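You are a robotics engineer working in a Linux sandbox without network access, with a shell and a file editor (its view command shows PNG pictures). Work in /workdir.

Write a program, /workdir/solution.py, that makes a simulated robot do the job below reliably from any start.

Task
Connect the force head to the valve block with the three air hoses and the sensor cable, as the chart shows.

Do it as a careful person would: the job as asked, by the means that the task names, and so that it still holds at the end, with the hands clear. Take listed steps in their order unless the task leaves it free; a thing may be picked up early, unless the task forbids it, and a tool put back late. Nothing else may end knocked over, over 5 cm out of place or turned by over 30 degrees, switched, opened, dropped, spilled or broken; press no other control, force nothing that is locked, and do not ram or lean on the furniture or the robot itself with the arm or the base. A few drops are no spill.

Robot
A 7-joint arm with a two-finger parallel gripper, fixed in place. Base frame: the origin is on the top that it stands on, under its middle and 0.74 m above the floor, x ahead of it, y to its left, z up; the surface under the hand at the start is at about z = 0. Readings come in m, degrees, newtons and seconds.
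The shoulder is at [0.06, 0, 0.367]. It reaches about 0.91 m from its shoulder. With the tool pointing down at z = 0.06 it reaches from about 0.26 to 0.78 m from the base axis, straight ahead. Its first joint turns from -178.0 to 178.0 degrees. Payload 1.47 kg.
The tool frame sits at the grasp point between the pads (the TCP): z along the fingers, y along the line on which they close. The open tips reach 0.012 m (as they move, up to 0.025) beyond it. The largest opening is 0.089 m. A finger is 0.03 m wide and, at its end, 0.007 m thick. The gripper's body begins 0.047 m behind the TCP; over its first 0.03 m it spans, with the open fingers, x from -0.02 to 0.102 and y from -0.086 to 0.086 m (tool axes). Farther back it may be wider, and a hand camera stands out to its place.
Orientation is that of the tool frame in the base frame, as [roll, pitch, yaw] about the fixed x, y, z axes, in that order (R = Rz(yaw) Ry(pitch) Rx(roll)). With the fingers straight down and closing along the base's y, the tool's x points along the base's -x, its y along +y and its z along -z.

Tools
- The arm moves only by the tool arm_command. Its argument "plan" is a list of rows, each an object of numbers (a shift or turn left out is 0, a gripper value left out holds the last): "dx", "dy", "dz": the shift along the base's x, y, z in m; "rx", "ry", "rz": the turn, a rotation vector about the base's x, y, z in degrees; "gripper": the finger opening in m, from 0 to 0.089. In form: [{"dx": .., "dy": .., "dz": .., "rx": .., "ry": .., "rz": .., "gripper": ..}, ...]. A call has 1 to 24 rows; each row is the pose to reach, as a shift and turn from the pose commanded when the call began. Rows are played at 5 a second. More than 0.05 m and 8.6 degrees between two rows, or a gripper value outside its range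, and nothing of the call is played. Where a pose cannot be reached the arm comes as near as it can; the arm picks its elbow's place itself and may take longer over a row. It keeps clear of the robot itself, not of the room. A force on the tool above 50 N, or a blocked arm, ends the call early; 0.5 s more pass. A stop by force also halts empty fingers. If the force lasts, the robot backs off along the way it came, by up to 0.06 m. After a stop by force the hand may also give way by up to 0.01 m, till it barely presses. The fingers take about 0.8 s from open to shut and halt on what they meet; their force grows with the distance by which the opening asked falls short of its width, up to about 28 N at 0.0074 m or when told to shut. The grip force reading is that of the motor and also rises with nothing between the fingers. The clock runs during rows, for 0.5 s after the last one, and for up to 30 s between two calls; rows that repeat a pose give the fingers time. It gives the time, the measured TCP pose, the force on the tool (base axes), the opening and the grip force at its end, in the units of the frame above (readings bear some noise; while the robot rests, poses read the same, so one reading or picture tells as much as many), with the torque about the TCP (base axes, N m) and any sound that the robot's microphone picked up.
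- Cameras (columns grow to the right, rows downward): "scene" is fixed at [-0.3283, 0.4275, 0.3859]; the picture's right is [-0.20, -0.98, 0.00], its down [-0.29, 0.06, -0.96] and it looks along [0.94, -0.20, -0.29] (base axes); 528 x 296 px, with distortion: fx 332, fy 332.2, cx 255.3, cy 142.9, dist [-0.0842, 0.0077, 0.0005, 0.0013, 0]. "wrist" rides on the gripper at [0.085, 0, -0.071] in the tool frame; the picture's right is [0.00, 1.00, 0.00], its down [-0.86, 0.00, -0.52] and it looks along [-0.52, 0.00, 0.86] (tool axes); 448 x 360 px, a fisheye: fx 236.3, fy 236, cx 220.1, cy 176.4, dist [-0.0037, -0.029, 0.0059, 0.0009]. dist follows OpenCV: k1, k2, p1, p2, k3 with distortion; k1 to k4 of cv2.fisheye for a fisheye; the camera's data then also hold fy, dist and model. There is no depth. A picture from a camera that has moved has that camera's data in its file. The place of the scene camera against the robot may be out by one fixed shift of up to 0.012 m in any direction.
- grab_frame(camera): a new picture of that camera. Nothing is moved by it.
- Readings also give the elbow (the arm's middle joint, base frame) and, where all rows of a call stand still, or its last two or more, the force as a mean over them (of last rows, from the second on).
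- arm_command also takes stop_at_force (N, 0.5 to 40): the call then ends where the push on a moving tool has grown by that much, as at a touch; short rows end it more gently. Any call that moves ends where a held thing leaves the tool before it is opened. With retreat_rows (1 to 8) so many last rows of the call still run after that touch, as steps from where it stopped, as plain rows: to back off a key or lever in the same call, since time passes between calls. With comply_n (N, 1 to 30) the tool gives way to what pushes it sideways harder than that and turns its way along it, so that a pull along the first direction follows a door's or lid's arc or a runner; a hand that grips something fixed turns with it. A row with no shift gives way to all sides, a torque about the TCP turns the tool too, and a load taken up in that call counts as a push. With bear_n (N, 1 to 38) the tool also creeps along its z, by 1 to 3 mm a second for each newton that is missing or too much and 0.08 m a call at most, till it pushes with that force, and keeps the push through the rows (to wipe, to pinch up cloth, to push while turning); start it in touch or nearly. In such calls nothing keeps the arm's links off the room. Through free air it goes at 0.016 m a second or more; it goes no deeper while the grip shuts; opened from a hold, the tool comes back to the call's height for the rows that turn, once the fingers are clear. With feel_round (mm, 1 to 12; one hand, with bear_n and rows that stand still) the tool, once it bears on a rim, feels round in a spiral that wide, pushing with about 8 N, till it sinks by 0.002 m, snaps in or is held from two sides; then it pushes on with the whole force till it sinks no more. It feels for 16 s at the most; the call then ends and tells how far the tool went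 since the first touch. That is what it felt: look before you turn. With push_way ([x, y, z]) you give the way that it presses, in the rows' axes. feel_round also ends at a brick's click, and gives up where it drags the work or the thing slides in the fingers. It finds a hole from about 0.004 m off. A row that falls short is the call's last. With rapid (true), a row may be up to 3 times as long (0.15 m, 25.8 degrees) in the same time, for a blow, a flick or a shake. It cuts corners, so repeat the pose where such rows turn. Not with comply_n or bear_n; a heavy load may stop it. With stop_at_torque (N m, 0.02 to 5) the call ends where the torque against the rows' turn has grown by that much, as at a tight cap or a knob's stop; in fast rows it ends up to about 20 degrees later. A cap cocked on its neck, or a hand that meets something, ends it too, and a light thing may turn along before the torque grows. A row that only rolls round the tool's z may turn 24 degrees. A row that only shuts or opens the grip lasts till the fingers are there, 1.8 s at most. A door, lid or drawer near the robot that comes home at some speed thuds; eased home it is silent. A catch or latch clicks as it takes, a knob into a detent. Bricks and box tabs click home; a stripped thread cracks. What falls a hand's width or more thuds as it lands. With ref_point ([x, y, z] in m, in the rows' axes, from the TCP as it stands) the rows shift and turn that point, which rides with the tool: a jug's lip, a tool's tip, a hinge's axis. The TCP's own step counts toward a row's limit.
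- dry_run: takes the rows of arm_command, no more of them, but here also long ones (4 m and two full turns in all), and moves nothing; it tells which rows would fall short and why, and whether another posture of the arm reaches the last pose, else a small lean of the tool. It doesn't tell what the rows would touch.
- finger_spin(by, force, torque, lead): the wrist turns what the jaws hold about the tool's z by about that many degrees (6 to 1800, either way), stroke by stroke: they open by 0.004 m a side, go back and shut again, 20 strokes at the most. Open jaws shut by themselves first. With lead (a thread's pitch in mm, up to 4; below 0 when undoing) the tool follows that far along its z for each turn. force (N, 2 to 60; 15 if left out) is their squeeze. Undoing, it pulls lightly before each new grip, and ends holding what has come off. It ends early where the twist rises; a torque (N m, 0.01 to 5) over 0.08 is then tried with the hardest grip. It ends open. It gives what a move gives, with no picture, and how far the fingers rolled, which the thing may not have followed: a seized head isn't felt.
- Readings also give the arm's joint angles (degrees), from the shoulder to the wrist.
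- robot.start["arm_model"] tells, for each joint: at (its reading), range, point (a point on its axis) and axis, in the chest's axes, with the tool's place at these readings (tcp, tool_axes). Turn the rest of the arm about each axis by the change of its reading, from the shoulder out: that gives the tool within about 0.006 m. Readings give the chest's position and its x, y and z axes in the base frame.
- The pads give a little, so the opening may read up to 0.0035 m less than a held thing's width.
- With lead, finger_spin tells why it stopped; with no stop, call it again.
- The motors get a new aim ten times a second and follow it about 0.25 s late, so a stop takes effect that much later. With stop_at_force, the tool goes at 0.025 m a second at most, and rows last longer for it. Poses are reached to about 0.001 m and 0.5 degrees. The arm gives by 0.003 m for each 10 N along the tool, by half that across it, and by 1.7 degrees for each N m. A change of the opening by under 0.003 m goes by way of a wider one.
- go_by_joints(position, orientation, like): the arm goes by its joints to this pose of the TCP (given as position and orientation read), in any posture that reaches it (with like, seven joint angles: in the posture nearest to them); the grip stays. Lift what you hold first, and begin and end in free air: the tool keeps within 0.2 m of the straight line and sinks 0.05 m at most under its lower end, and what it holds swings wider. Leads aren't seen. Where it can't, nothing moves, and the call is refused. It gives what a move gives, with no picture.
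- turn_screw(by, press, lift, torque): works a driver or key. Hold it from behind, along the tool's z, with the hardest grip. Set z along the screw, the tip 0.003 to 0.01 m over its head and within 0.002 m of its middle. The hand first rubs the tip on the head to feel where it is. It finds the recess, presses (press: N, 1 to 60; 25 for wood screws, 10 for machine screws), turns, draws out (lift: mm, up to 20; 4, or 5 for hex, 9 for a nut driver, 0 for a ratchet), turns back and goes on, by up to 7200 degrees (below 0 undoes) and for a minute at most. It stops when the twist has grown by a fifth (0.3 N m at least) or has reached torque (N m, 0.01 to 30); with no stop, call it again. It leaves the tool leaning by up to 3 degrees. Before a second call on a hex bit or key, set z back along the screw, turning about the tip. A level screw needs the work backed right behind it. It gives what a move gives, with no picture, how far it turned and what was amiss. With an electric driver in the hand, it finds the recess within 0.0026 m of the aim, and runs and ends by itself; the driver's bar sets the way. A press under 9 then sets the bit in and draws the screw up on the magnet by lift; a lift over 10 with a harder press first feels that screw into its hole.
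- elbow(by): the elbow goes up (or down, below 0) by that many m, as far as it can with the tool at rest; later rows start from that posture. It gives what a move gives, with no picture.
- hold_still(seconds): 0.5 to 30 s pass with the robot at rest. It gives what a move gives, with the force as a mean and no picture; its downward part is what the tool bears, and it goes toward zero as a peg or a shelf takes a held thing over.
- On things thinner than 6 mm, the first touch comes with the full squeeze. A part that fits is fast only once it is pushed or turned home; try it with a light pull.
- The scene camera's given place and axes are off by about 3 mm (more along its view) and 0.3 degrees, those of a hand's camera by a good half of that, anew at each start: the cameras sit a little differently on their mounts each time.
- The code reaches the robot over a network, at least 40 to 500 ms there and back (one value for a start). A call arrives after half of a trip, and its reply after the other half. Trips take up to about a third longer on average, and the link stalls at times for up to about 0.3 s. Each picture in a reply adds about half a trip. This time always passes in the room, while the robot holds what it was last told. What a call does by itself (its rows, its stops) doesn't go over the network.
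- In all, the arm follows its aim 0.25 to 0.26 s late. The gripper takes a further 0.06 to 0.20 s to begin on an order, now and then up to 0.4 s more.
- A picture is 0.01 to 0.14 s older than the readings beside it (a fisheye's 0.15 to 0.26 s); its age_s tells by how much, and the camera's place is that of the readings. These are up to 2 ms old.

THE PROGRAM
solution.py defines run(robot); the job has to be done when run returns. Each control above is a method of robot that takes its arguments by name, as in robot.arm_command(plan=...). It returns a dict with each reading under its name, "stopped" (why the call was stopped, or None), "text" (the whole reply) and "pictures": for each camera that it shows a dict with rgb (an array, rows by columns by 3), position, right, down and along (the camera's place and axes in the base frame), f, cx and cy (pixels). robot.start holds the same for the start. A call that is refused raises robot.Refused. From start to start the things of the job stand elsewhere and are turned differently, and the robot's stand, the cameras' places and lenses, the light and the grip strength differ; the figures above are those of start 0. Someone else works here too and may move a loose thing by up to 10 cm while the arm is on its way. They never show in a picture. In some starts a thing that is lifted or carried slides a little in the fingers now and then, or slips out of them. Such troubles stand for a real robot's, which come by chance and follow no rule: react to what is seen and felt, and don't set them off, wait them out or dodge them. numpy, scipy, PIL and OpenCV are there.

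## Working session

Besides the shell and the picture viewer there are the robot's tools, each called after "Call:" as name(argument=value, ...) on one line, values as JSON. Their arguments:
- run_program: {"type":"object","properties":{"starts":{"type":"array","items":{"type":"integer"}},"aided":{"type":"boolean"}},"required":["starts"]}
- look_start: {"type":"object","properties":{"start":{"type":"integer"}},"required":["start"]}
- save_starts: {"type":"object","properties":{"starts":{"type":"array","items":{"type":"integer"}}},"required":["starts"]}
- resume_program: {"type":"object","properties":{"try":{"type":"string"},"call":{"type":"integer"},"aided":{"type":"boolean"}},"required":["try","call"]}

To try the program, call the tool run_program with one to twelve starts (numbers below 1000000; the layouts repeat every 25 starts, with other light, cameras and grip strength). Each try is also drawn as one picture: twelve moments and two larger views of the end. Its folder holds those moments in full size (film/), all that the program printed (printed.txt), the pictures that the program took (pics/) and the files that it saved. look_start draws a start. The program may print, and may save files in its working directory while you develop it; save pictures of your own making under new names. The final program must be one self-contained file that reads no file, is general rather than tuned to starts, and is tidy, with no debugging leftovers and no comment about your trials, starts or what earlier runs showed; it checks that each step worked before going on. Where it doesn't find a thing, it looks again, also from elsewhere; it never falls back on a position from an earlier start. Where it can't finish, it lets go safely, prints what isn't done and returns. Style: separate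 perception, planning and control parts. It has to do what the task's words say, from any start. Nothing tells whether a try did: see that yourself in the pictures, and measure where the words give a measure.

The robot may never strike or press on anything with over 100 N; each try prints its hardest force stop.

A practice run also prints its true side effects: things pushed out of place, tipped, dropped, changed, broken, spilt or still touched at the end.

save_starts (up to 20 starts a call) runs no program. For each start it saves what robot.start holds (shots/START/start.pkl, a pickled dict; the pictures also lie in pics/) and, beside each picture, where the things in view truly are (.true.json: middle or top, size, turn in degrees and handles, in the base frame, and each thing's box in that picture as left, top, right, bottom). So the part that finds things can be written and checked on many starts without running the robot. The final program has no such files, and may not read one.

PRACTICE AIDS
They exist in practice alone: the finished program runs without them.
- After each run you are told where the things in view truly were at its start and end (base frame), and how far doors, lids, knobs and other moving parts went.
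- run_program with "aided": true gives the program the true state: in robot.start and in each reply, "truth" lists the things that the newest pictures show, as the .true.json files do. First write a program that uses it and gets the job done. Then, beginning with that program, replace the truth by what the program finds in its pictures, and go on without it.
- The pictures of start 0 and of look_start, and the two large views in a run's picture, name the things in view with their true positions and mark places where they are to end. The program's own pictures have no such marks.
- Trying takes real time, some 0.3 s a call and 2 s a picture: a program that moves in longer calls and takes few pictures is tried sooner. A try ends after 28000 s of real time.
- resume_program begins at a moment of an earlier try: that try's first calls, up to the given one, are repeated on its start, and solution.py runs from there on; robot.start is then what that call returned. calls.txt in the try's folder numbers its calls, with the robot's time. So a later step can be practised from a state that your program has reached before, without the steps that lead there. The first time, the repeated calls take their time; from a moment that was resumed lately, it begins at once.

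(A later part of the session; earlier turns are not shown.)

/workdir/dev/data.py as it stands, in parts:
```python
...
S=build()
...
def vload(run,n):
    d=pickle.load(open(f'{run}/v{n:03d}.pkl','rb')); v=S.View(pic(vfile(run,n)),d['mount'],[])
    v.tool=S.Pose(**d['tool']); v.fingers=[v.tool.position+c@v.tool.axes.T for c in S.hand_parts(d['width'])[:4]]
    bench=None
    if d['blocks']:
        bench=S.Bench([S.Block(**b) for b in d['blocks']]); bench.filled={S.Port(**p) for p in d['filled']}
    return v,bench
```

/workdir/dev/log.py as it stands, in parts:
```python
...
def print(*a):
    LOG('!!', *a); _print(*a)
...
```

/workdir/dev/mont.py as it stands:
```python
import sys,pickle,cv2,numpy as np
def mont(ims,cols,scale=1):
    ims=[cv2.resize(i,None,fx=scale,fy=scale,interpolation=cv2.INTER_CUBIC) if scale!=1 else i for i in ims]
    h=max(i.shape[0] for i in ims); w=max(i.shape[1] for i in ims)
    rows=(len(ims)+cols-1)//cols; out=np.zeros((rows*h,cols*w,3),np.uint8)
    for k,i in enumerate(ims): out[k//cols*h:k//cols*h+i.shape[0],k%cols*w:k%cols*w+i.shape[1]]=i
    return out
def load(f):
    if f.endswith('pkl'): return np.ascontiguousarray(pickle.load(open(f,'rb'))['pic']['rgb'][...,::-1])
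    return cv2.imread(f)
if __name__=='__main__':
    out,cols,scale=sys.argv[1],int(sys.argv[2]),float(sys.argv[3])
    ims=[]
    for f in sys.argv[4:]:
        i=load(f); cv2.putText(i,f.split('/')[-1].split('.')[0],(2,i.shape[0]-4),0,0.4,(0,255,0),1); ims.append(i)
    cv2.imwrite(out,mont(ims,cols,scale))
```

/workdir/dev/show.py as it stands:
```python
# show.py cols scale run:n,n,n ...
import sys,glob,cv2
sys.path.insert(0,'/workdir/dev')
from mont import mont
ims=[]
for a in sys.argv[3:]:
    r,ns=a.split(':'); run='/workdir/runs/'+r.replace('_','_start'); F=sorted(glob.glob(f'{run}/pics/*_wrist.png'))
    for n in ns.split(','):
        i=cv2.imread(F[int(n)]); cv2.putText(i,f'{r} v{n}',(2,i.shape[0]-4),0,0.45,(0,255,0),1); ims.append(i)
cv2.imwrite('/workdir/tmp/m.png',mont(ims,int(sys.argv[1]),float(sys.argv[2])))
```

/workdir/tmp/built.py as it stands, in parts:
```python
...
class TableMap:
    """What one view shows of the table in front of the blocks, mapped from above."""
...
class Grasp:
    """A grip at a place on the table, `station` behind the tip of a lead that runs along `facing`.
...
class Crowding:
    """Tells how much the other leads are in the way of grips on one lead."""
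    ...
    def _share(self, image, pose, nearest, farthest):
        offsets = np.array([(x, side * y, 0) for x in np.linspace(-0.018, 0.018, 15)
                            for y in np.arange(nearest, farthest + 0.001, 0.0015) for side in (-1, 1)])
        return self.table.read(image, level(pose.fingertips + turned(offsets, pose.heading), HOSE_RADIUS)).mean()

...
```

```bash
cd /workdir && grep -v option runs/049_start739/log.txt | sed -n '/v16 plan/,/v21 plan/p'; grep -v option runs/049_start739/log.txt | tail -25; python dev/show.py 4 0.85 049_739:14,16,17,18,19,20,21,25,28,39,48,49; grep -n -i -B12 -A3 "above 50\|50 N" runs/049_start726/replies.txt | cut -c1-400 | head -60; grep -v option runs/049_start726/log.txt | grep -E "plan|!!|grip|carried|held|felt|pushed" | sed -n 20,70p
```

```text
t168 v16 plan yellow -1  G(0.325 0.200 t0 h-202 st0.035 f-202 r30) None
t177 v17 seen G(0.324 0.200 t0 h-200 st0.035 f-200 r40) 0.63 [29.60 -4.80 7.80 156.80 1.40 28.10 58.60]
t183 v17 down 0.30 0.0000 [-0.10 1.00 1.40]
t188 v18 astride -15.71 0 0.70
t197 v19 astride -9.26 0 0.62
t201 v20 astride -5.30 0 0.57
t210 v20 grip [0.35 0.19 0.0274] 0.0187
t210 v20 !! Trouble with the yellow lead's plug on the near block: the fingers did not close on it alone.
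t218 v21 plan red -1  G(0.149 0.322 t0 h-187 st0.035 f-187 r0) None
t843 v70 sits red -1 0.56 0.82 0.0215 [0.73 0.85 0.60]
t843 v70 sits blue -1 0.62 -0.80 0.71 [0.71 0.88 0.62]
t847 v71 sits black 1 0.78 0.29 -0.44 [0.73 0.95 0.84]
t847 v71 sits red 1 0.55 -0.65 -0.65 [0.75 0.83 0.59]
t847 v71 sits yellow 1 0.50 -1.02 -0.91 [0.40 0.92 0.56]
t847 v71 sits blue 1 0.62 -1.00 -0.96 [0.68 0.90 0.63]
t854 v72 plan yellow -1  G(0.204 0.197 t0 h-155 st0.035 f-155 r0) None
t860 v73 seen G(0.204 0.197 t0 h-155 st0.035 f-155 r0) 0.0862 [45.70 -23.40 10.30 173.60 8.40 30.00 22.70]
t867 v73 down 0.20 0.0000 [0.40 0.20 -0.10]
t870 v74 astride 1.57 0 0.54
t873 v74 grip [0.20 0.20 0.0253] 0.0147
t878 v75 held [0.31 -0.13 -0.0250] 0 -0.92 0.57 0.0147 [15.40 8.60 9.60 147.50 -3.70 24.00 -61.70]
t884 v75 short 0.59 -1.00 0.0147
t885 v75 out 21.17
t890 v75 felt 9.96 [-0.73 -9.96 0.33]
t893 v75 pushed 0.0137 True [-0.37 -13.73 0.19] -0.50
t900 v76 sits black -1 0.68 -0.0957 1.48 [0.74 0.90 0.79]
t900 v76 sits red -1 0.56 0.30 -0.15 [0.73 0.83 0.62]
t900 v76 sits yellow -1 0.51 -0.36 0.32 [0.41 0.92 0.57]
t900 v76 sits blue -1 0.61 -0.84 0.60 [0.69 0.88 0.63]
t905 v77 sits black 1 0.78 0.11 -0.81 [0.73 0.95 0.84]
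t905 v77 sits red 1 0.56 -0.91 -0.97 [0.75 0.84 0.59]
t905 v77 sits yellow 1 0.49 -1.07 -0.99 [0.40 0.93 0.54]
t905 v77 sits blue 1 0.63 -1.26 -1.21 [0.70 0.90 0.62]
t908 v77 !! Done: all four leads are connected as the chart shows.
548-time_s: 129.2
549-position: [0.4039, 0.1203, 0.1027]
550-orientation: [179.5, -1.9, 90.2]
551-wrist_force: [-0.3, -0.2, -0.7]
552-torque: [0.01, -0.01, 0.02]
553-width: 0.0235
554-finger_force: 0.1
555-joint angles: [6.6, 9.7, 11.4, 151.7, -0.8, 17.7, -71.6]
556-elbow: [0.1565, 0.0211, 0.6495]
557-joints allow a turn about the tool's z of: [290.0, -150.0]
558-chest position: [-0.0, 0.0, 0.367]
559-chest axes: [[1.0, 0.0, 0.0], [0.0, 1.0, 0.0], [0.0, 0.0, 1.0]]
560:stops so far: 1, the hardest at 50 N
561:stopped in row 3: the force on the tool passed its limit at 50 N (the readings are from after the stop); the commanded pose is now the measured one
562---- 0.404 0.150 0.160 h-90 None {'stop_at_force': 15}
563-time_s: 132.5
564-position: [0.403, 0.1501, 0.1595]
565-orientation: [179.5, -1.9, 90.4]
566-wrist_force: [0.3, -0.8, -0.4]
567-torque: [0.01, -0.02, -0.01]
568-width: 0.0235
569-finger_force: 0.0
570-joint angles: [8.6, 0.0, 14.5, 149.4, 3.1, 29.5, -69.9]
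571-elbow: [0.1062, 0.0197, 0.6623]
572-joints allow a turn about the tool's z of: [240.0, -100.0]
573-chest position: [-0.0, 0.0, 0.367]
574-chest axes: [[1.0, 0.0, 0.0], [0.0, 1.0, 0.0], [0.0, 0.0, 1.0]]
575:stops so far: 1, the hardest at 50 N
576---- 0.314 0.275 0.220 h-90 0.089 {}
577-time_s: 135.1
578-position: [0.3148, 0.2769, 0.2212]
579-orientation: [179.7, 0.1, 90.1]
580-wrist_force: [-0.1, 1.1, 0.0]
581-mean force: [-0.17, 0.12, 0.05]
582-torque: [-0.02, 0.02, -0.01]
583-width: 0.0886
584-finger_force: 0.0
585-joint angles: [19.7, -9.5, 27.8, 145.2, 6.1, 43.3, -47.3]
586-elbow: [0.049, 0.0235, 0.6621]
587-joints allow a turn about the tool's z of: [250.0, -130.0]
588-chest position: [-0.0, 0.0, 0.367]
589-chest axes: [[1.0, 0.0, 0.0], [0.0, 1.0, 0.0], [0.0, 0.0, 1.0]]
590:stops so far: 1, the hardest at 50 N
591---- 0.218 0.357 0.150 h-179 0.024 {}
592-time_s: 144.1
593-position: [0.2174, 0.357, 0.1498]
594-orientation: [179.8, 0.2, 1.3]
595-wrist_force: [0.0, 1.5, 0.1]
596-mean force: [-0.08, -0.11, -0.08]
597-torque: [0.02, 0.02, -0.02]
598-width: 0.0239
599-finger_force: 0.0
600-joint angles: [52.7, 4.9, 13.2, 145.2, -1.9, 30.3, 66.3]
601-elbow: [0.095, 0.0689, 0.6554]
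602-joints allow a turn about the tool's z of: [110.0, -240.0]
603-chest position: [-0.0, 0.0, 0.367]
604-chest axes: [[1.0, 0.0, 0.0], [0.0, 1.0, 0.0], [0.0, 0.0, 1.0]]
605:stops so far: 1, the hardest at 50 N
606---- 0.218 0.358 0.050 h-179 None {}
607-time_s: 147.6
t256 v26 grip [0.23 0.19 0.0264] 0.0149
t262 v27 held [-0.70 0.0331 0.0804] 0 -0.78 0.73 0.0149 [30.20 -9.60 8.00 169.30 4.40 20.30 -55.70]
t273 v27 felt 9.10 [0.0090 -9.10 0.55]
t276 v27 pushed 0.0209 True [0.14 -20.93 -0.98] -0.60
t285 v28 plan yellow 1  G(0.803 0.216 t20 h-10 st0.035 f-10 r0) None
t308 v30 grip [0.80 0.22 0.0310] 0.0147
t314 v31 held [-0.72 -0.0738 -0.0078] 0 -0.40 0.31 0.0147 [32.20 32.00 -6.60 107.90 -19.10 51.20 -50.10]
t327 v31 felt 8.96 [-0.15 -8.96 2.31]
t332 v31 pushed 0.0217 True [0.71 -21.74 1.73] 19.10
t340 v32 plan red 1  G(0.722 0.384 t20 h10 st0.035 f10 r-8) None
t361 v34 grip [0.71 0.38 0.0299] 0.0151
t367 v35 held [0.0943 -0.31 0.53] 0 0.72 0.31 0.0151 [35.60 38.10 -13.10 99.30 -12.90 52.40 -56.80]
t380 v35 felt 9.91 [0.52 -9.91 0.44]
t385 v35 pushed 0.0227 True [1.42 -22.72 0.49] 16.90
t393 v36 plan black 1  G(0.676 0.213 t0 h-17 st0.035 f-17 r-8) None
t415 v38 grip [0.68 0.21 0.0256] 0.0156
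t418 v38 !! Trouble with the black lead's plug on the far block: a move was stopped: stopped in row 11: the held thing left the tool; the commanded pose is now the measured one.
t424 v39 plan black 1  G(0.624 0.201 t0 h-26 st0.077 f-26 r0) G(0.662 0.218 t0 h-6 st0.077 f-6 r0)
t440 v40 grip [0.62 0.20 0.0254] 0.0054
t451 v40 carried True False 0.662 0.218 0.045 h-6 [0.10 -0.50 0.0000] 0.0054 False
t460 v41 plan black 1  G(0.642 0.226 t0 h-11 st0.077 f-11 r0) G(0.638 0.261 t0 h-9 st0.077 f-9 r0)
t478 v42 grip [0.64 0.23 0.0253] 0.0052
t488 v42 carried True False 0.638 0.261 0.045 h-9 [-0.80 -0.40 0.20] 0.0052 False
t497 v43 plan black 1  G(0.679 0.251 t0 h-11 st0.035 f-11 r-8) None
t516 v45 grip [0.68 0.25 0.0253] 0.0150
t522 v46 held [-0.25 -0.30 0.16] 0 0.0108 0.74 0.0150 [15.10 39.00 1.30 97.30 -1.70 43.80 -72.50]
t534 v46 felt 9.63 [0.0425 -9.63 -0.0364]
t539 v46 pushed 0.0213 True [0.32 -21.28 0.43] -1.20
t547 v47 plan blue 1  G(0.679 0.319 t0 h-10 st0.035 f-10 r0) None
t565 v49 grip [0.68 0.32 0.0263] 0.0151
t571 v50 held [-0.32 -0.34 0.19] 0 0.54 1.02 0.0151 [11.40 45.90 4.50 84.70 -4.40 49.70 -72.60]
t583 v50 felt 0.0052 [-1.16 -0.0032 1.44]
t588 v50 felt 8.53 [0.15 -8.53 -1.70]
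t592 v50 pushed 0.0192 True [0.39 -19.17 0.21] -1.10
t608 v52 !! Done: all four leads are connected as the chart shows.
```

View /workdir/tmp/m.png

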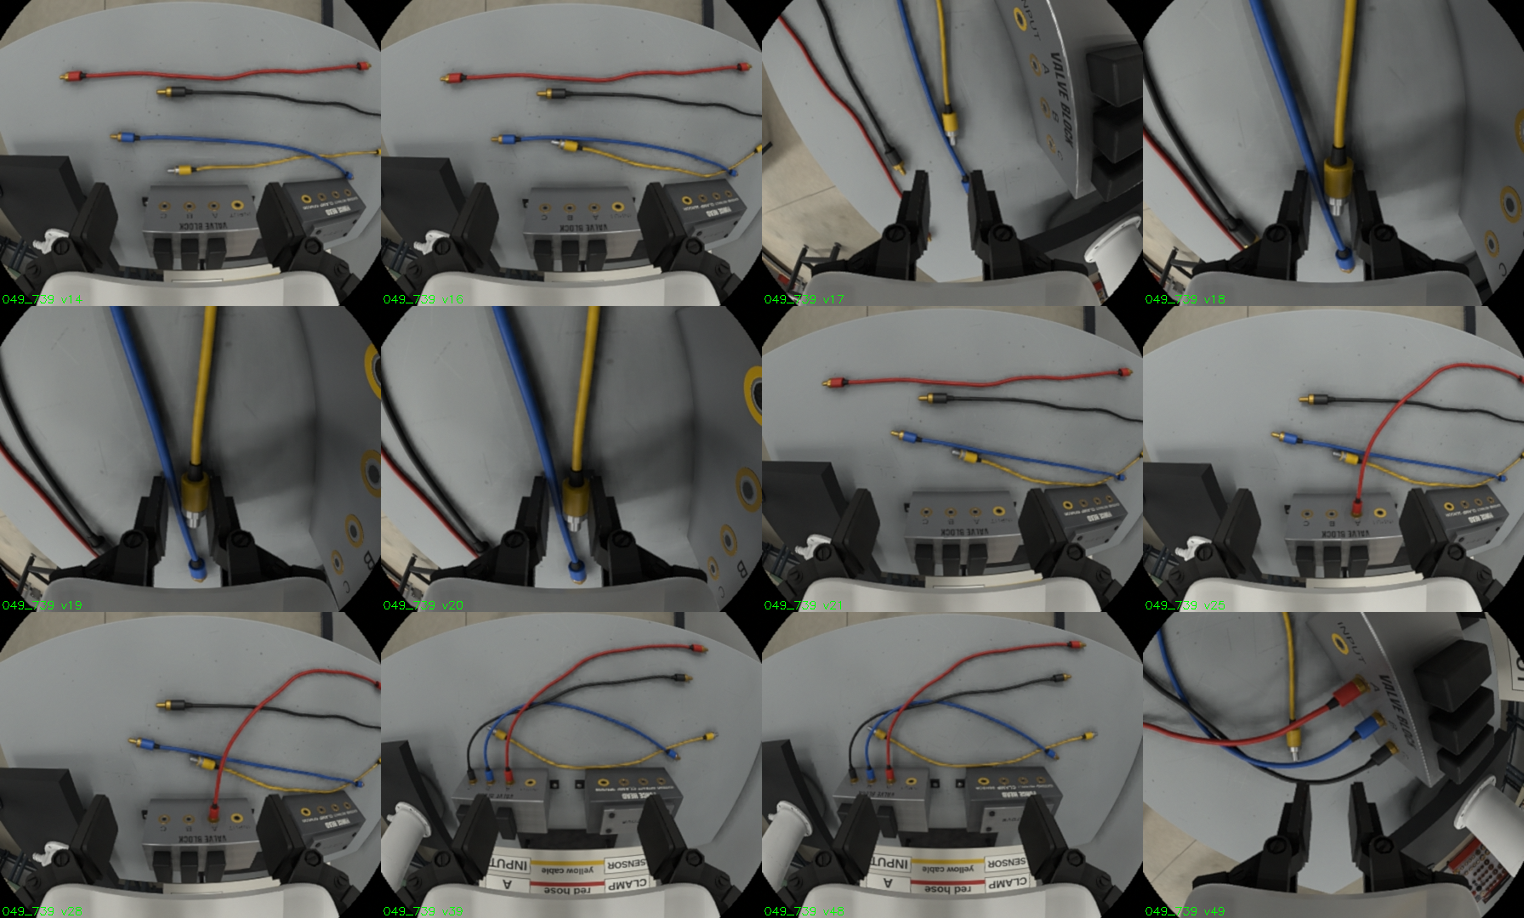

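```bash
cd /workdir && sed -n '470,562p' runs/049_start726/replies.txt | grep -vE "chest|elbow|joints allow|torque" | cut -c1-300; grep -v option runs/049_start726/log.txt | sed -n '1,25p'; python dev/show.py 3 1.0 049_726:14,15,16
```

```text
width: 0.0151
finger_force: 25.1
joint angles: [14.8, 13.7, 7.3, 148.7, -4.6, 18.0, -63.1]
--- 0.403 0.146 0.073 h-91 None {'stop_at_force': 15}
time_s: 118.5
position: [0.4032, 0.1461, 0.073]
orientation: [179.9, -0.5, 89.0]
wrist_force: [0.5, -0.5, -0.2]
width: 0.0151
finger_force: 25.1
joint angles: [15.4, 17.1, 6.3, 148.6, -5.9, 14.3, -61.9]
--- 0.403 0.091 0.073 h-91 None {'stop_at_force': 12}
time_s: 121.6
position: [0.4035, 0.1289, 0.0732]
orientation: [180.0, -0.5, 89.2]
wrist_force: [0.3, -1.2, 0.0]
width: 0.0151
finger_force: 24.9
joint angles: [12.7, 16.4, 6.4, 149.7, -5.6, 13.9, -64.9]
stopped in row 12: the force on the tool changed by as much as was asked; the commanded pose now lies on the row's line, as far along as the tool got
--- 0.403 0.074 0.073 h-91 None {'stop_at_force': 29}
time_s: 124.6
position: [0.4027, 0.1214, 0.0736]
orientation: [179.6, -1.7, 90.2]
wrist_force: [0.6, 0.2, -0.5]
width: 0.0151
finger_force: 24.9
joint angles: [9.2, 16.0, 8.5, 151.1, -4.0, 12.2, -68.9]
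heard: snap
stopped in row 11: the force on the tool changed by as much as was asked; the commanded pose now lies on the row's line, as far along as the tool got
--- 0.403 0.139 0.073 h-90 None {'stop_at_force': 7}
time_s: 126.4
position: [0.4029, 0.1215, 0.0734]
orientation: [179.7, -1.4, 89.8]
wrist_force: [-0.1, 0.0, -0.5]
width: 0.0151
finger_force: 24.5
joint angles: [9.8, 16.0, 8.0, 150.8, -4.5, 12.6, -68.0]
stopped in row 5: the force on the tool changed by as much as was asked; the commanded pose now lies on the row's line, as far along as the tool got
--- 0.403 0.122 0.073 h-90 0.024 {}
time_s: 127.9
position: [0.4028, 0.1214, 0.0742]
orientation: [179.6, -1.9, 90.3]
wrist_force: [0.1, 0.3, -0.1]
mean force: [-0.09, 0.31, -0.05]
width: 0.0235
finger_force: 0.1
joint angles: [8.7, 15.8, 9.0, 151.1, -3.7, 12.3, -69.4]
--- 0.403 0.122 0.160 h-90 None {}
time_s: 129.2
position: [0.4039, 0.1203, 0.1027]
orientation: [179.5, -1.9, 90.2]
wrist_force: [-0.3, -0.2, -0.7]
width: 0.0235
finger_force: 0.1
joint angles: [6.6, 9.7, 11.4, 151.7, -0.8, 17.7, -71.6]
stops so far: 1, the hardest at 50 N
stopped in row 3: the force on the tool passed its limit at 50 N (the readings are from after the stop); the commanded pose is now the measured one
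--- 0.404 0.150 0.160 h-90 None {'stop_at_force': 15}
t43 v10 plan black -1  G(0.209 0.157 t0 h-182 st0.077 f-171 r0) G(0.266 0.195 t0 h-182 st0.077 f-171 r0)
t51 v11 seen G(0.203 0.155 t0 h-172 st0.082 f-172 r0) 1.49 [39.30 -32.50 11.30 179.00 11.30 33.40 42.00]
t58 v11 down 0.30 0.0000 [0.0000 0.50 0.70]
t61 v11 grip [0.20 0.16 0.0260] 0.0051
t71 v11 carried True False 0.266 0.195 0.045 h-182 [-0.20 0.40 -0.30] 0.0051 False
t82 v12 plan yellow -1  G(0.310 0.251 t0 h-182 st0.035 f-182 r0) None
t90 v13 seen G(0.309 0.251 t0 h-184 st0.035 f-184 r0) 0.15 [43.80 -1.30 1.20 152.70 -0.10 28.70 47.50]
t97 v13 down 0.20 0.0000 [-0.10 -0.50 0.40]
t100 v14 astride 0.73 0 0.49
t103 v14 grip [0.31 0.25 0.0252] 0.0151
t109 v15 held [-0.14 0.25 -0.0871] 0 0.81 0.57 0.0151 [15.80 8.00 9.10 147.90 -2.20 24.30 -62.90]
t116 v15 short 0.92 -0.40 0.0151
t117 v15 out 19.61
t122 v15 felt 10.41 [0.37 -10.41 0.35]
t125 v15 pushed 0.0175 True [0.29 -17.53 0.0334] -1.70
t137 v16 plan red -1  G(0.218 0.357 t0 h-179 st0.035 f-179 r0) None
t144 v17 seen G(0.218 0.358 t0 h-179 st0.035 f-179 r0) 0.0000 [52.70 4.90 13.20 145.20 -1.90 30.30 66.30]
t151 v17 down 0.30 0.0000 [0.30 0.80 0.10]
t154 v18 astride -0.21 0 0.75
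t157 v18 grip [0.22 0.36 0.0263] 0.0150
t163 v19 held [-0.55 -0.19 0.35] 0 -0.49 0.84 0.0150 [22.20 1.80 6.00 155.80 0.80 22.30 -62.40]
t169 v19 short -1.02 -0.40 0.0150
t170 v19 out 21.03
t175 v19 felt 10.67 [0.17 -10.67 0.21]
t178 v19 pushed 0.0189 True [0.25 -18.87 -0.46] -1.20
```

View /workdir/tmp/m.png

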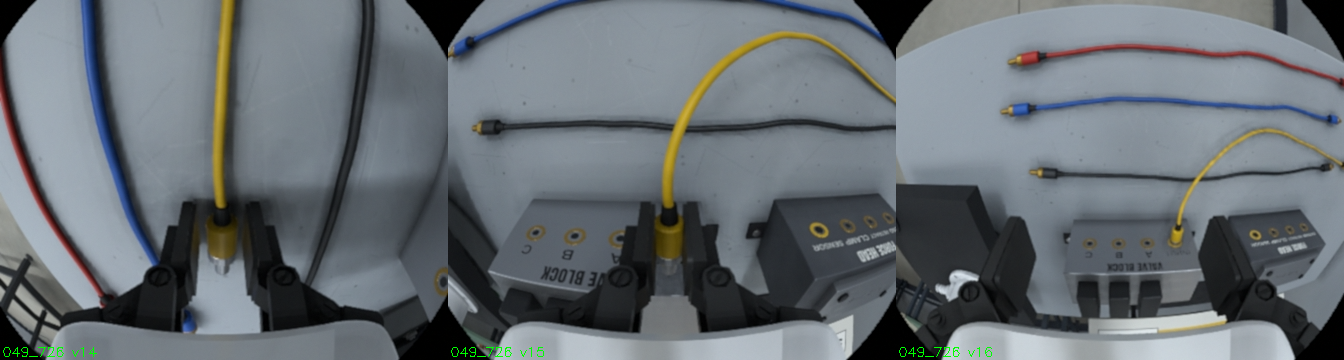

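```bash
cd /workdir && grep -E "v14 |v16 |v21 |v25 " runs/049_start739/log.txt | cut -c1-260; for f in runs/0[2-4]*_start*/replies.txt; do if grep -q "passed its limit" $f; then echo $f; grep -B16 "passed its limit" $f | grep -E "^---|^position|stopped|width" | cut -c1-150; fi; done
```

```text
t126 v14    option yellow 0.67 0.0000 [0.0000 0.60 0.0000] Plug([0.31 0.15 0.0075] h-175.9 s0.38) G(0.463 0.153 t0 h-171 st0.181 f-171 r0) G(0.518 0.218 t0 h-186 st0.181 f-186 r0)
t126 v14    option red 1.21 0.0000 [1.50 0.0000 0.0000] Plug([0.14 0.32 0.0075] h173.5 s0.41) G(0.149 0.322 t0 h-186 st0.035 f-186 r0) None
t126 v14    option blue 1.61 0.0000 [1.50 0.45 0.0000] Plug([0.22 0.21 0.0075] h175.2 s0.54) G(0.225 0.212 t0 h-185 st0.035 f-185 r0) None
t126 v14    option black 1.48 0.38 [0.0000 0.45 0.45] Plug([0.30 0.29 0.0075] h177.8 s0.46) G(0.311 0.286 t0 h-182 st0.035 f-182 r30) None
t126 v14 plan yellow -1  G(0.463 0.153 t0 h-171 st0.181 f-171 r0) G(0.518 0.218 t0 h-186 st0.181 f-186 r0)
t168 v16    option yellow 0.11 0.53 [0.0000 0.0000 0.0000] Plug([0.32 0.20 0.0075] h157.5 s0.51) G(0.325 0.200 t0 h-202 st0.035 f-202 r30) None
t168 v16    option red 0.16 0.0000 [0.45 0.0000 0.0000] Plug([0.14 0.32 0.0075] h173.5 s0.41) G(0.149 0.322 t0 h-187 st0.035 f-187 r0) None
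t168 v16    option blue 2.21 0.0000 [1.60 0.45 0.0000] Plug([0.22 0.21 0.0075] h179.7 s0.56) G(0.226 0.212 t0 h-180 st0.035 f-180 r0) None
t168 v16    option black 2.44 0.34 [1.00 0.45 0.45] Plug([0.30 0.29 0.0075] h178.3 s0.46) G(0.311 0.286 t0 h-182 st0.035 f-182 r30) None
t168 v16 plan yellow -1  G(0.325 0.200 t0 h-202 st0.035 f-202 r30) None
t218 v21    option yellow 0.89 0.52 [0.0000 0.0000 0.0000] Plug([0.35 0.19 0.0075] h146.3 s0.45) G(0.356 0.188 t0 h-214 st0.035 f-214 r30) None
t218 v21    option red 0.70 0.0000 [1.00 0.0000 0.0000] Plug([0.14 0.32 0.0075] h173.5 s0.43) G(0.149 0.322 t0 h-187 st0.035 f-187 r0) None
t218 v21    option blue 2.21 0.0000 [1.60 0.45 0.0000] Plug([0.25 0.22 0.0075] h163.9 s0.54) G(0.259 0.222 t0 h-196 st0.035 f-196 r0) None
t218 v21    option black 2.06 0.42 [0.0000 0.45 1.00] Plug([0.30 0.29 0.0075] h178.4 s0.47) G(0.310 0.286 t0 h-182 st0.035 f-182 r30) None
t218 v21 plan red -1  G(0.149 0.322 t0 h-187 st0.035 f-187 r0) None
t270 v25    option yellow 0.70 0.33 [0.0000 0.0000] Plug([0.35 0.19 0.0075] h137.1 s0.42) G(0.356 0.187 t0 h-223 st0.035 f-223 r30)shallowR G(0.345 0.234 t0 h-208 st0.035 f-208 r0)
t270 v25    option blue 1.66 0.0000 [1.50 0.0000] Plug([0.25 0.23 0.0075] h164.3 s0.54) G(0.259 0.223 t0 h-196 st0.035 f-196 r0) None
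t270 v25    option black 1.20 0.0000 [0.0000 1.00] Plug([0.30 0.29 0.0075] h177.9 s0.65) G(0.311 0.286 t0 h-182 st0.035 f-182 r0) None
t270 v25 plan yellow -1  G(0.356 0.187 t0 h-223 st0.035 f-223 r30)shallowR G(0.345 0.234 t0 h-208 st0.035 f-208 r0)
runs/022_start418/replies.txt
stopped in row 11: the force on the tool changed by as much as was asked; the commanded pose now lies on the row's line, as far along as the tool got
--- 0.547 0.091 0.077 h-88 None {'stop_at_force': 29}
position: [0.5454, 0.1278, 0.0766]
width: 0.0149
stopped in row 19: the force on the tool passed its limit at 50 N (the readings are from after the stop); the commanded pose is now the measured one
runs/024_start503/replies.txt
--- 0.319 0.122 0.160 h-89 None {}
position: [0.3173, 0.1213, 0.084]
width: 0.0233
stopped in row 2: the force on the tool passed its limit at 50 N (the readings are from after the stop); the commanded pose is now the measured one
runs/031_start602/replies.txt
--- 0.276 0.142 0.058 h-89 None {}
position: [0.2785, 0.1417, 0.0583]
width: 0.015
stopped in row 5: the force on the tool passed its limit at 50 N (the readings are from after the stop); the commanded pose is now the measured one
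stopped in row 7: the force on the tool changed by as much as was asked; the commanded pose now lies on the row's line, as far along as the tool got
--- 0.274 0.143 0.056 h-89 None {}
position: [0.2749, 0.1429, 0.0577]
width: 0.0157
stopped in row 3: the force on the tool passed its limit at 50 N (the readings are from after the stop); the commanded pose is now the measured one
runs/049_start726/replies.txt
--- 0.403 0.122 0.160 h-90 None {}
position: [0.4039, 0.1203, 0.1027]
width: 0.0235
stopped in row 3: the force on the tool passed its limit at 50 N (the readings are from after the stop); the commanded pose is now the measured one
```

```bash
cd /workdir && cat > dev/t_between.py <<'E'
from data import *
rows=[]
for run in sorted(glob.glob('/workdir/runs/03[15]_start*')+glob.glob('/workdir/runs/04[479]_start*')):
    L=[l for l in open(run+'/log.txt') if 'option' not in l]
    colour=None
    for i,l in enumerate(L):
        if ' plan ' in l: colour=l.split()[3]
        m=re.match(r't\d+ v(\d+) seen G\((\S+) (\S+) t\d+ h(\S+) st0.035 f(\S+) r(\S+)\) (\S+)',l)
        if m and ' seen ' not in L[i+1] and float(m[6])>0:
            n=int(m[1]); g=S.Grasp(np.array([float(m[2]),float(m[3]),0]),float(m[4]),float(m[5]),0.035,float(m[6])/1000)
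            v,b=vload(run,n); C=S.Crowding(S.TableMap(v,b),colour)
            rest=[]
            for x in L[i+1:]:
                if ' plan ' in x: break
                rest.append(x)
            tr=[x.split(':')[-1].strip() for x in rest if 'Trouble' in x]
            ast=[x.split()[3] for x in rest if 'astride' in x]
            w=[x.split()[-1] for x in rest if ' grip ' in x]
            print(run[-12:],n,colour,m[6],m[7],'between %.3f'%C._share(C.low,g.landing,0,0.0095),ast,w,tr,flush=True)
E
python dev/t_between.py | sort -k7 -n -r | head -50
```

```text
049_start739 17 yellow 40 0.63 between 0.188 ['-15.71', '-9.26', '-5.30'] ['0.0187'] ['the fingers did not close on it alone.']
044_start708 43 yellow 30 2.15 between 0.017 ['2.23'] ['0.0147'] []
047_start720 18 yellow 10 0.33 between 0.009 ['2.35'] ['0.0150'] []
031_start600 35 yellow 40 0.59 between 0.008 ['1.88'] ['0.0148'] []
044_start708 16 red 30 1.09 between 0.006 ['0.44'] ['0.0148'] []
035_start617 47 yellow 20 0.57 between 0.006 ['1.60'] ['0.0158'] []
031_start607 52 yellow 40 0.46 between 0.002 ['1.34'] ['0.0149'] []
049_start735 55 red 30 0.53 between 0.000 ['4.00'] ['0.0151'] []
049_start735 51 yellow 20 0.47 between 0.000 ['2.55'] ['0.0149'] []
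049_start735 37 blue 40 0.53 between 0.000 ['0.67'] ['0.0148'] []
049_start735 33 red 30 0.33 between 0.000 ['0.63'] ['0.0148'] []
049_start733 34 black 20 0.27 between 0.000 ['-2.48'] ['0.0155'] []
049_start732 48 blue 20 0.34 between 0.000 ['1.85'] ['0.0147'] []
049_start731 40 red 30 0.82 between 0.000 ['0.54'] ['0.0147'] []
049_start730 20 yellow 30 0.33 between 0.000 ['1.32'] ['0.0147'] []
049_start728 44 red 30 0.38 between 0.000 ['-7.80', '-4.54'] ['0.0149'] []
049_start728 35 red 50 0.59 between 0.000 ['-15.75', '-8.48', '-8.21'] [] ['the plug did not come to lie between the fingers.']
049_start728 25 black 20 0.32 between 0.000 ['1.45'] ['0.0148'] []
049_start727 41 red 40 0.59 between 0.000 ['2.26'] ['0.0153'] []
049_start725 17 yellow 60 0.51 between 0.000 ['1.69'] ['0.0148'] []
047_start722 52 black 60 0.65 between 0.000 ['1.67'] ['0.0155'] []
047_start722 36 black 20 0.34 between 0.000 ['1.23'] ['0.0149'] []
047_start717 43 yellow 30 0.53 between 0.000 ['-3.13'] ['0.0215'] ['the fingers did not close on it alone.']
047_start716 24 blue 40 0.39 between 0.000 ['0.46'] ['0.0148'] []
047_start716 20 red 40 0.39 between 0.000 ['-0.46'] ['0.0148'] []
047_start715 29 black 10 0.21 between 0.000 ['0.62'] ['0.0150'] []
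047_start713 46 red 30 1.62 between 0.000 ['-13.93', '-12.72', '2.42'] ['0.0148'] []
047_start712 53 black 60 0.65 between 0.000 ['4.27'] ['0.0147'] []
047_start712 48 blue 40 0.53 between 0.000 ['-16.17', '-11.23', '-17.19'] [] ['the plug did not come to lie between the fingers.']
047_start712 16 yellow 20 0.27 between 0.000 [] [] ['the fingers came down on something.']
047_start710 62 yellow 40 0.53 between 0.000 ['-5.82'] ['0.0148'] []
047_start710 59 blue 50 0.52 between 0.000 ['-0.23'] ['0.0157'] []
047_start710 55 black 60 0.51 between 0.000 ['2.27'] ['0.0153'] []
044_start709 31 blue 40 0.53 between 0.000 ['1.39'] ['0.0150'] []
044_start708 57 blue 30 0.33 between 0.000 ['2.11'] ['0.0149'] []
044_start708 47 red 40 0.53 between 0.000 ['2.20'] ['0.0150'] []
044_start708 39 yellow 20 0.73 between 0.000 ['1.36'] ['0.0161'] []
044_start707 33 blue 30 0.51 between 0.000 ['1.17'] ['0.0159'] []
044_start706 30 black 20 0.33 between 0.000 ['-23.01', '-1.82'] ['0.0089'] ['the fingers did not close on it alone.']
044_start705 37 red 50 0.59 between 0.000 ['1.98'] ['0.0149'] []
044_start705 25 blue 40 0.39 between 0.000 ['0.15'] ['0.0148'] []
044_start705 17 yellow 50 0.45 between 0.000 ['1.16'] ['0.0146'] []
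044_start704 56 black 60 0.63 between 0.000 ['2.42'] ['0.0157'] []
044_start704 43 blue 40 0.46 between 0.000 ['1.18'] ['0.0160'] []
044_start704 35 blue 30 0.37 between 0.000 ['1.15'] ['0.0147'] []
044_start703 35 red 50 0.59 between 0.000 ['-16.36', '-11.58', '1.52'] ['0.0148'] []
044_start703 25 black 20 0.31 between 0.000 ['-0.44'] ['0.0149'] []
044_start702 42 red 40 0.59 between 0.000 ['3.14'] ['0.0145'] []
044_start702 30 blue 40 0.39 between 0.000 ['1.03'] ['0.0149'] []
044_start702 22 red 40 0.39 between 0.000 ['-0.38'] ['0.0148'] []
```

```bash
cd /workdir && cat > dev/t_costs.py <<'E'
import glob,re
rows=[]
for run in sorted(glob.glob('/workdir/runs/03[15]_start*')+glob.glob('/workdir/runs/04[4789]_start*')):
    L=[l for l in open(run+'/log.txt') if 'option' not in l]
    for i,l in enumerate(L):
        m=re.match(r't\d+ v(\d+) seen (G\(.*?\)\S*) (\S+)',l)
        if m and ' seen ' not in L[i+1] and float(m[3])>2.6:
            rest=[]
            for x in L[i+1:]:
                if ' plan ' in x: break
                rest.append(x)
            print(m[3],run[-12:],m[1],m[2],[x.split(':')[-1].strip() for x in rest if 'Trouble' in x])
E
python dev/t_costs.py | sort -n; grep -v option runs/049_start732/log.txt | grep -E "plan|!!|grip|carried|seen|down" | sed -n '/black 1/,$p' | head -24; python dev/show.py 4 0.85 049_732:42,43,44,45,46,47,50,51
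```

```text
2.61 035_start614 44 G(0.461 0.385 t0 h-120 st0.251 f60 r0) []
2.65 031_start603 52 G(0.387 0.384 t0 h-111 st0.259 f69 r0) []
2.65 049_start735 21 G(0.403 0.211 t0 h-174 st0.239 f-180 r0) []
2.68 047_start713 31 G(0.420 0.233 t0 h-160 st0.114 f-172 r0) []
2.73 031_start608 76 G(0.349 0.392 t0 h29 st0.242 f29 r0) []
2.85 035_start633 50 G(0.263 0.262 t0 h-233 st0.290 f-53 r0) ['the fingers came down on something.']
2.91 031_start606 11 G(0.487 0.146 t0 h-8 st0.301 f-188 r0) []
2.91 035_start633 56 G(0.268 0.259 t0 h-60 st0.268 f-60 r0) ['the hose caught on something.']
2.91 044_start706 11 G(0.486 0.144 t0 h-10 st0.301 f-190 r0) []
2.93 031_start610 20 G(0.481 0.199 t0 h-190 st0.317 f-190 r0) []
3.02 035_start619 39 G(0.580 0.261 t0 h-4 st0.282 f2 r0) []
3.05 031_start610 18 G(0.473 0.138 t0 h-180 st0.341 f-180 r0) []
3.05 047_start710 18 G(0.474 0.137 t0 h-179 st0.341 f-179 r0) []
3.05 049_start735 18 G(0.473 0.139 t0 h-179 st0.341 f-179 r0) []
3.16 031_start608 44 G(0.566 0.469 t0 h32 st0.218 f20 r0) []
3.28 031_start607 50 G(0.462 0.328 t0 h6 st0.293 f6 r0) []
3.71 035_start633 15 G(0.397 0.241 t0 h-133 st0.258 f-121 r0) []
3.97 035_start614 28 G(0.429 0.226 t0 h-188 st0.234 f-188 r0) []
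4.22 047_start710 70 G(0.604 0.206 t0 h-43 st0.093 f-43 r0) ['the lead caught on something.']
4.42 035_start614 22 G(0.305 0.240 t0 h-170 st0.119 f-158 r0) []
4.47 049_start733 14 G(0.396 0.240 t0 h-133 st0.253 f-121 r0) []
4.66 035_start614 24 G(0.344 0.237 t0 h-161 st0.125 f-161 r0) []
4.70 035_start618 58 G(0.675 0.285 t0 h-3 st0.114 f-15 r0) []
4.91 035_start614 26 G(0.503 0.210 t0 h-209 st0.301 f-197 r0) ['the fingers came down on something.']
4.95 047_start710 120 G(0.594 0.222 t0 h-33 st0.101 f-45 r0) ['the lead caught on something.']
4.97 031_start608 70 G(0.472 0.349 t0 h-35 st0.148 f-29 r0) ['the hose caught on something.']
5.02 031_start608 15 G(0.395 0.238 t0 h-131 st0.253 f-119 r0) []
5.03 047_start712 46 G(0.671 0.308 t0 h-10 st0.035 f-10 r0)shallow ['the fingers came down on something.']
5.24 047_start710 115 G(0.600 0.216 t0 h-37 st0.106 f-49 r0) ['the lead caught on something.']
5.54 047_start710 104 G(0.599 0.206 t0 h-46 st0.093 f-52 r0) ['the lead caught on something.']
5.73 035_start618 60 G(0.679 0.257 t0 h-3 st0.114 f-15 r0) []
6.04 035_start614 102 G(0.565 0.268 t0 h-67 st0.157 f-79 r0) ['the hose caught on something.']
6.16 049_start739 46 G(0.344 0.187 t0 h-214 st0.035 f-214 r-8)shallowR ['the fingers came down on something.']
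6.29 044_start708 11 G(0.396 0.236 t0 h-132 st0.253 f-120 r0) ['the fingers came down on something.']
6.32 049_start739 49 G(0.341 0.186 t0 h-213 st0.035 f-213 r-8)shallowR ['the fingers came down on something.']
6.35 049_start739 43 G(0.343 0.187 t0 h-214 st0.035 f-214 r-8)shallowR ['the fingers came down on something.']
6.48 049_start739 40 G(0.343 0.187 t0 h-214 st0.035 f-214 r-8)shallowR ['the fingers came down on something.']
7.05 035_start614 74 G(0.588 0.178 t0 h-85 st0.095 f-73 r0) ['the hose caught on something.']
7.10 047_start710 106 G(0.598 0.208 t0 h-59 st0.093 f-47 r0) ['the fingers came down on something.']
7.36 047_start710 99 G(0.598 0.205 t0 h-49 st0.103 f-49 r0) ['the fingers came down on something.']
7.67 035_start614 82 G(0.560 0.286 t0 h-9 st0.204 f-21 r0) ['the fingers came down on something.']
7.72 047_start710 127 G(0.588 0.233 t0 h-53 st0.135 f-41 r0) ['the fingers came down on something.']
7.75 035_start614 69 G(0.532 0.277 t0 h-41 st0.215 f-29 r0) []
7.96 047_start710 118 G(0.594 0.219 t0 h-36 st0.111 f-48 r0) ['the fingers came down on something.']
8.05 031_start608 66 G(0.422 0.381 t0 h-46 st0.212 f-34 r0) ['the fingers came down on something.']
8.12 031_start608 62 G(0.427 0.382 t0 h-45 st0.212 f-33 r0) ['the fingers came down on something.']
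8.56 035_start614 66 G(0.515 0.274 t0 h-29 st0.218 f-41 r0) []
8.77 035_start614 118 G(0.587 0.180 t0 h-86 st0.087 f-74 r0) ['the hose caught on something.']
9.11 035_start614 91 G(0.577 0.176 t0 h-89 st0.087 f-77 r0) ['the fingers came down on something.']
9.18 047_start710 67 G(0.525 0.276 t0 h-47 st0.215 f-47 r0) ['the fingers did not close on it alone.']
9.23 035_start614 87 G(0.564 0.276 t0 h-58 st0.170 f-70 r0) ['the fingers came down on something.']
9.96 035_start614 97 G(0.577 0.183 t0 h-94 st0.082 f-82 r0) ['the fingers came down on something.']
10.05 031_start608 74 G(0.491 0.329 t0 h-21 st0.103 f-33 r0) ['the hose caught on something.']
10.08 035_start614 76 G(0.484 0.290 t0 h5 st0.250 f5 r0) ['the fingers came down on something.']
10.14 035_start633 52 G(0.321 0.237 t0 h-148 st0.218 f20 r0) ['the fingers came down on something.']
10.22 047_start710 129 G(0.583 0.237 t0 h-57 st0.130 f-45 r0) ['the fingers came down on something.']
10.37 047_start710 102 G(0.520 0.281 t0 h-42 st0.210 f-42 r0) ['the fingers did not close on it alone.']
10.48 047_start710 73 G(0.519 0.282 t0 h-29 st0.210 f-41 r0) ['the fingers came down on something.']
10.50 031_start608 38 G(0.327 0.285 t0 h-141 st0.103 f-129 r0) ['the fingers came down on something.']
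10.72 047_start710 91 G(0.521 0.281 t0 h-29 st0.210 f-41 r0) ['the fingers came down on something.']
10.76 047_start710 96 G(0.526 0.278 t0 h-46 st0.215 f-40 r0) ['the fingers did not close on it alone.']
11.22 035_start614 78 G(0.482 0.290 t0 h5 st0.250 f5 r0) ['the fingers came down on something.']
11.30 035_start614 104 G(0.480 0.293 t0 h10 st0.250 f4 r0) ['the fingers came down on something.']
11.39 047_start710 122 G(0.468 0.307 t0 h-3 st0.266 f-15 r0) ['the fingers did not close on it alone.']
11.39 047_start710 78 G(0.524 0.278 t0 h-40 st0.215 f-40 r0) ['the fingers did not close on it alone.']
11.51 047_start710 83 G(0.507 0.293 t0 h-23 st0.239 f-29 r0) ['the fingers came down on something.']
11.55 035_start614 115 G(0.530 0.295 t0 h-14 st0.197 f-2 r0) ['the fingers came down on something.']
12.21 035_start614 123 G(0.535 0.294 t0 h-11 st0.197 f1 r0) ['the fingers came down on something.']
12.24 047_start710 80 G(0.502 0.294 t0 h-15 st0.234 f-27 r0) ['the fingers came down on something.']
12.76 035_start614 112 G(0.485 0.295 t0 h15 st0.242 f3 r0) ['the fingers came down on something.']
12.82 035_start614 71 G(0.459 0.287 t0 h21 st0.274 f9 r0) ['the fingers came down on something.']
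14.01 047_start710 108 G(0.463 0.309 t0 h5 st0.274 f-7 r0) ['the fingers came down on something.']
14.14 035_start614 99 G(0.540 0.295 t0 h-8 st0.202 f-14 r0) ['the fingers came down on something.']
14.26 035_start614 110 G(0.485 0.295 t0 h16 st0.242 f4 r0) ['the fingers came down on something.']
14.28 035_start614 94 G(0.540 0.293 t0 h-0 st0.199 f-12 r0) ['the fingers came down on something.']
14.55 035_start614 127 G(0.485 0.293 t0 h18 st0.250 f6 r0) ['the fingers came down on something.']
15.21 035_start614 106 G(0.485 0.294 t0 h15 st0.242 f3 r0) ['the fingers came down on something.']
t457 v41 plan black 1  G(0.676 0.250 t0 h-14 st0.035 f-14 r0)shallow G(0.674 0.272 t0 h-9 st0.035 f-9 r0)
t464 v42 seen G(0.676 0.250 t0 h-14 st0.035 f-14 r0)shallow 0.80 [14.70 50.80 11.00 71.50 -9.60 58.90 -139.60]
t470 v42 down 2.40 0.0000 [0.40 0.50 0.0000]
t476 v43 grip [0.68 0.25 0.0392] 0.0000
t476 v43 !! Trouble with the black lead's plug on the far block: the fingers did not close on it alone.
t483 v44 plan black 1  G(0.677 0.251 t0 h-13 st0.035 f-13 r0)shallow G(0.690 0.277 t0 h-0 st0.035 f-0 r0)
t491 v45 seen G(0.677 0.251 t0 h-14 st0.035 f-14 r0)shallow 0.80 [13.40 51.50 13.20 70.70 -11.60 59.60 -139.40]
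t496 v45 down 1.90 0.0000 [0.10 -1.10 1.40]
t503 v46 grip [0.68 0.25 0.0393] 0.0002
t503 v46 !! Trouble with the black lead's plug on the far block: the fingers did not close on it alone.
t510 v47 plan blue 1  G(0.717 0.228 t7 h-14 st0.035 f-14 r20) None
t517 v48 seen G(0.718 0.228 t7 h-13 st0.035 f-13 r20) 0.34 [12.40 52.30 12.10 70.60 -16.20 53.20 -137.10]
t524 v48 down 0.26 7.00 [0.70 0.0000 0.70]
t530 v49 grip [0.71 0.23 0.0279] 0.0147
t560 v51 plan black 1  G(0.670 0.257 t0 h-14 st0.035 f-14 r-8) None
t566 v52 seen G(0.670 0.257 t0 h-13 st0.035 f-13 r0) 0.0000 [12.50 49.80 15.50 74.30 -13.90 57.30 -136.30]
t572 v52 down 0.0000 0.0000 [0.0000 0.20 1.00]
t578 v53 grip [0.67 0.26 0.0253] 0.0150
t614 v56 !! Done: all four leads are connected as the chart shows.
```

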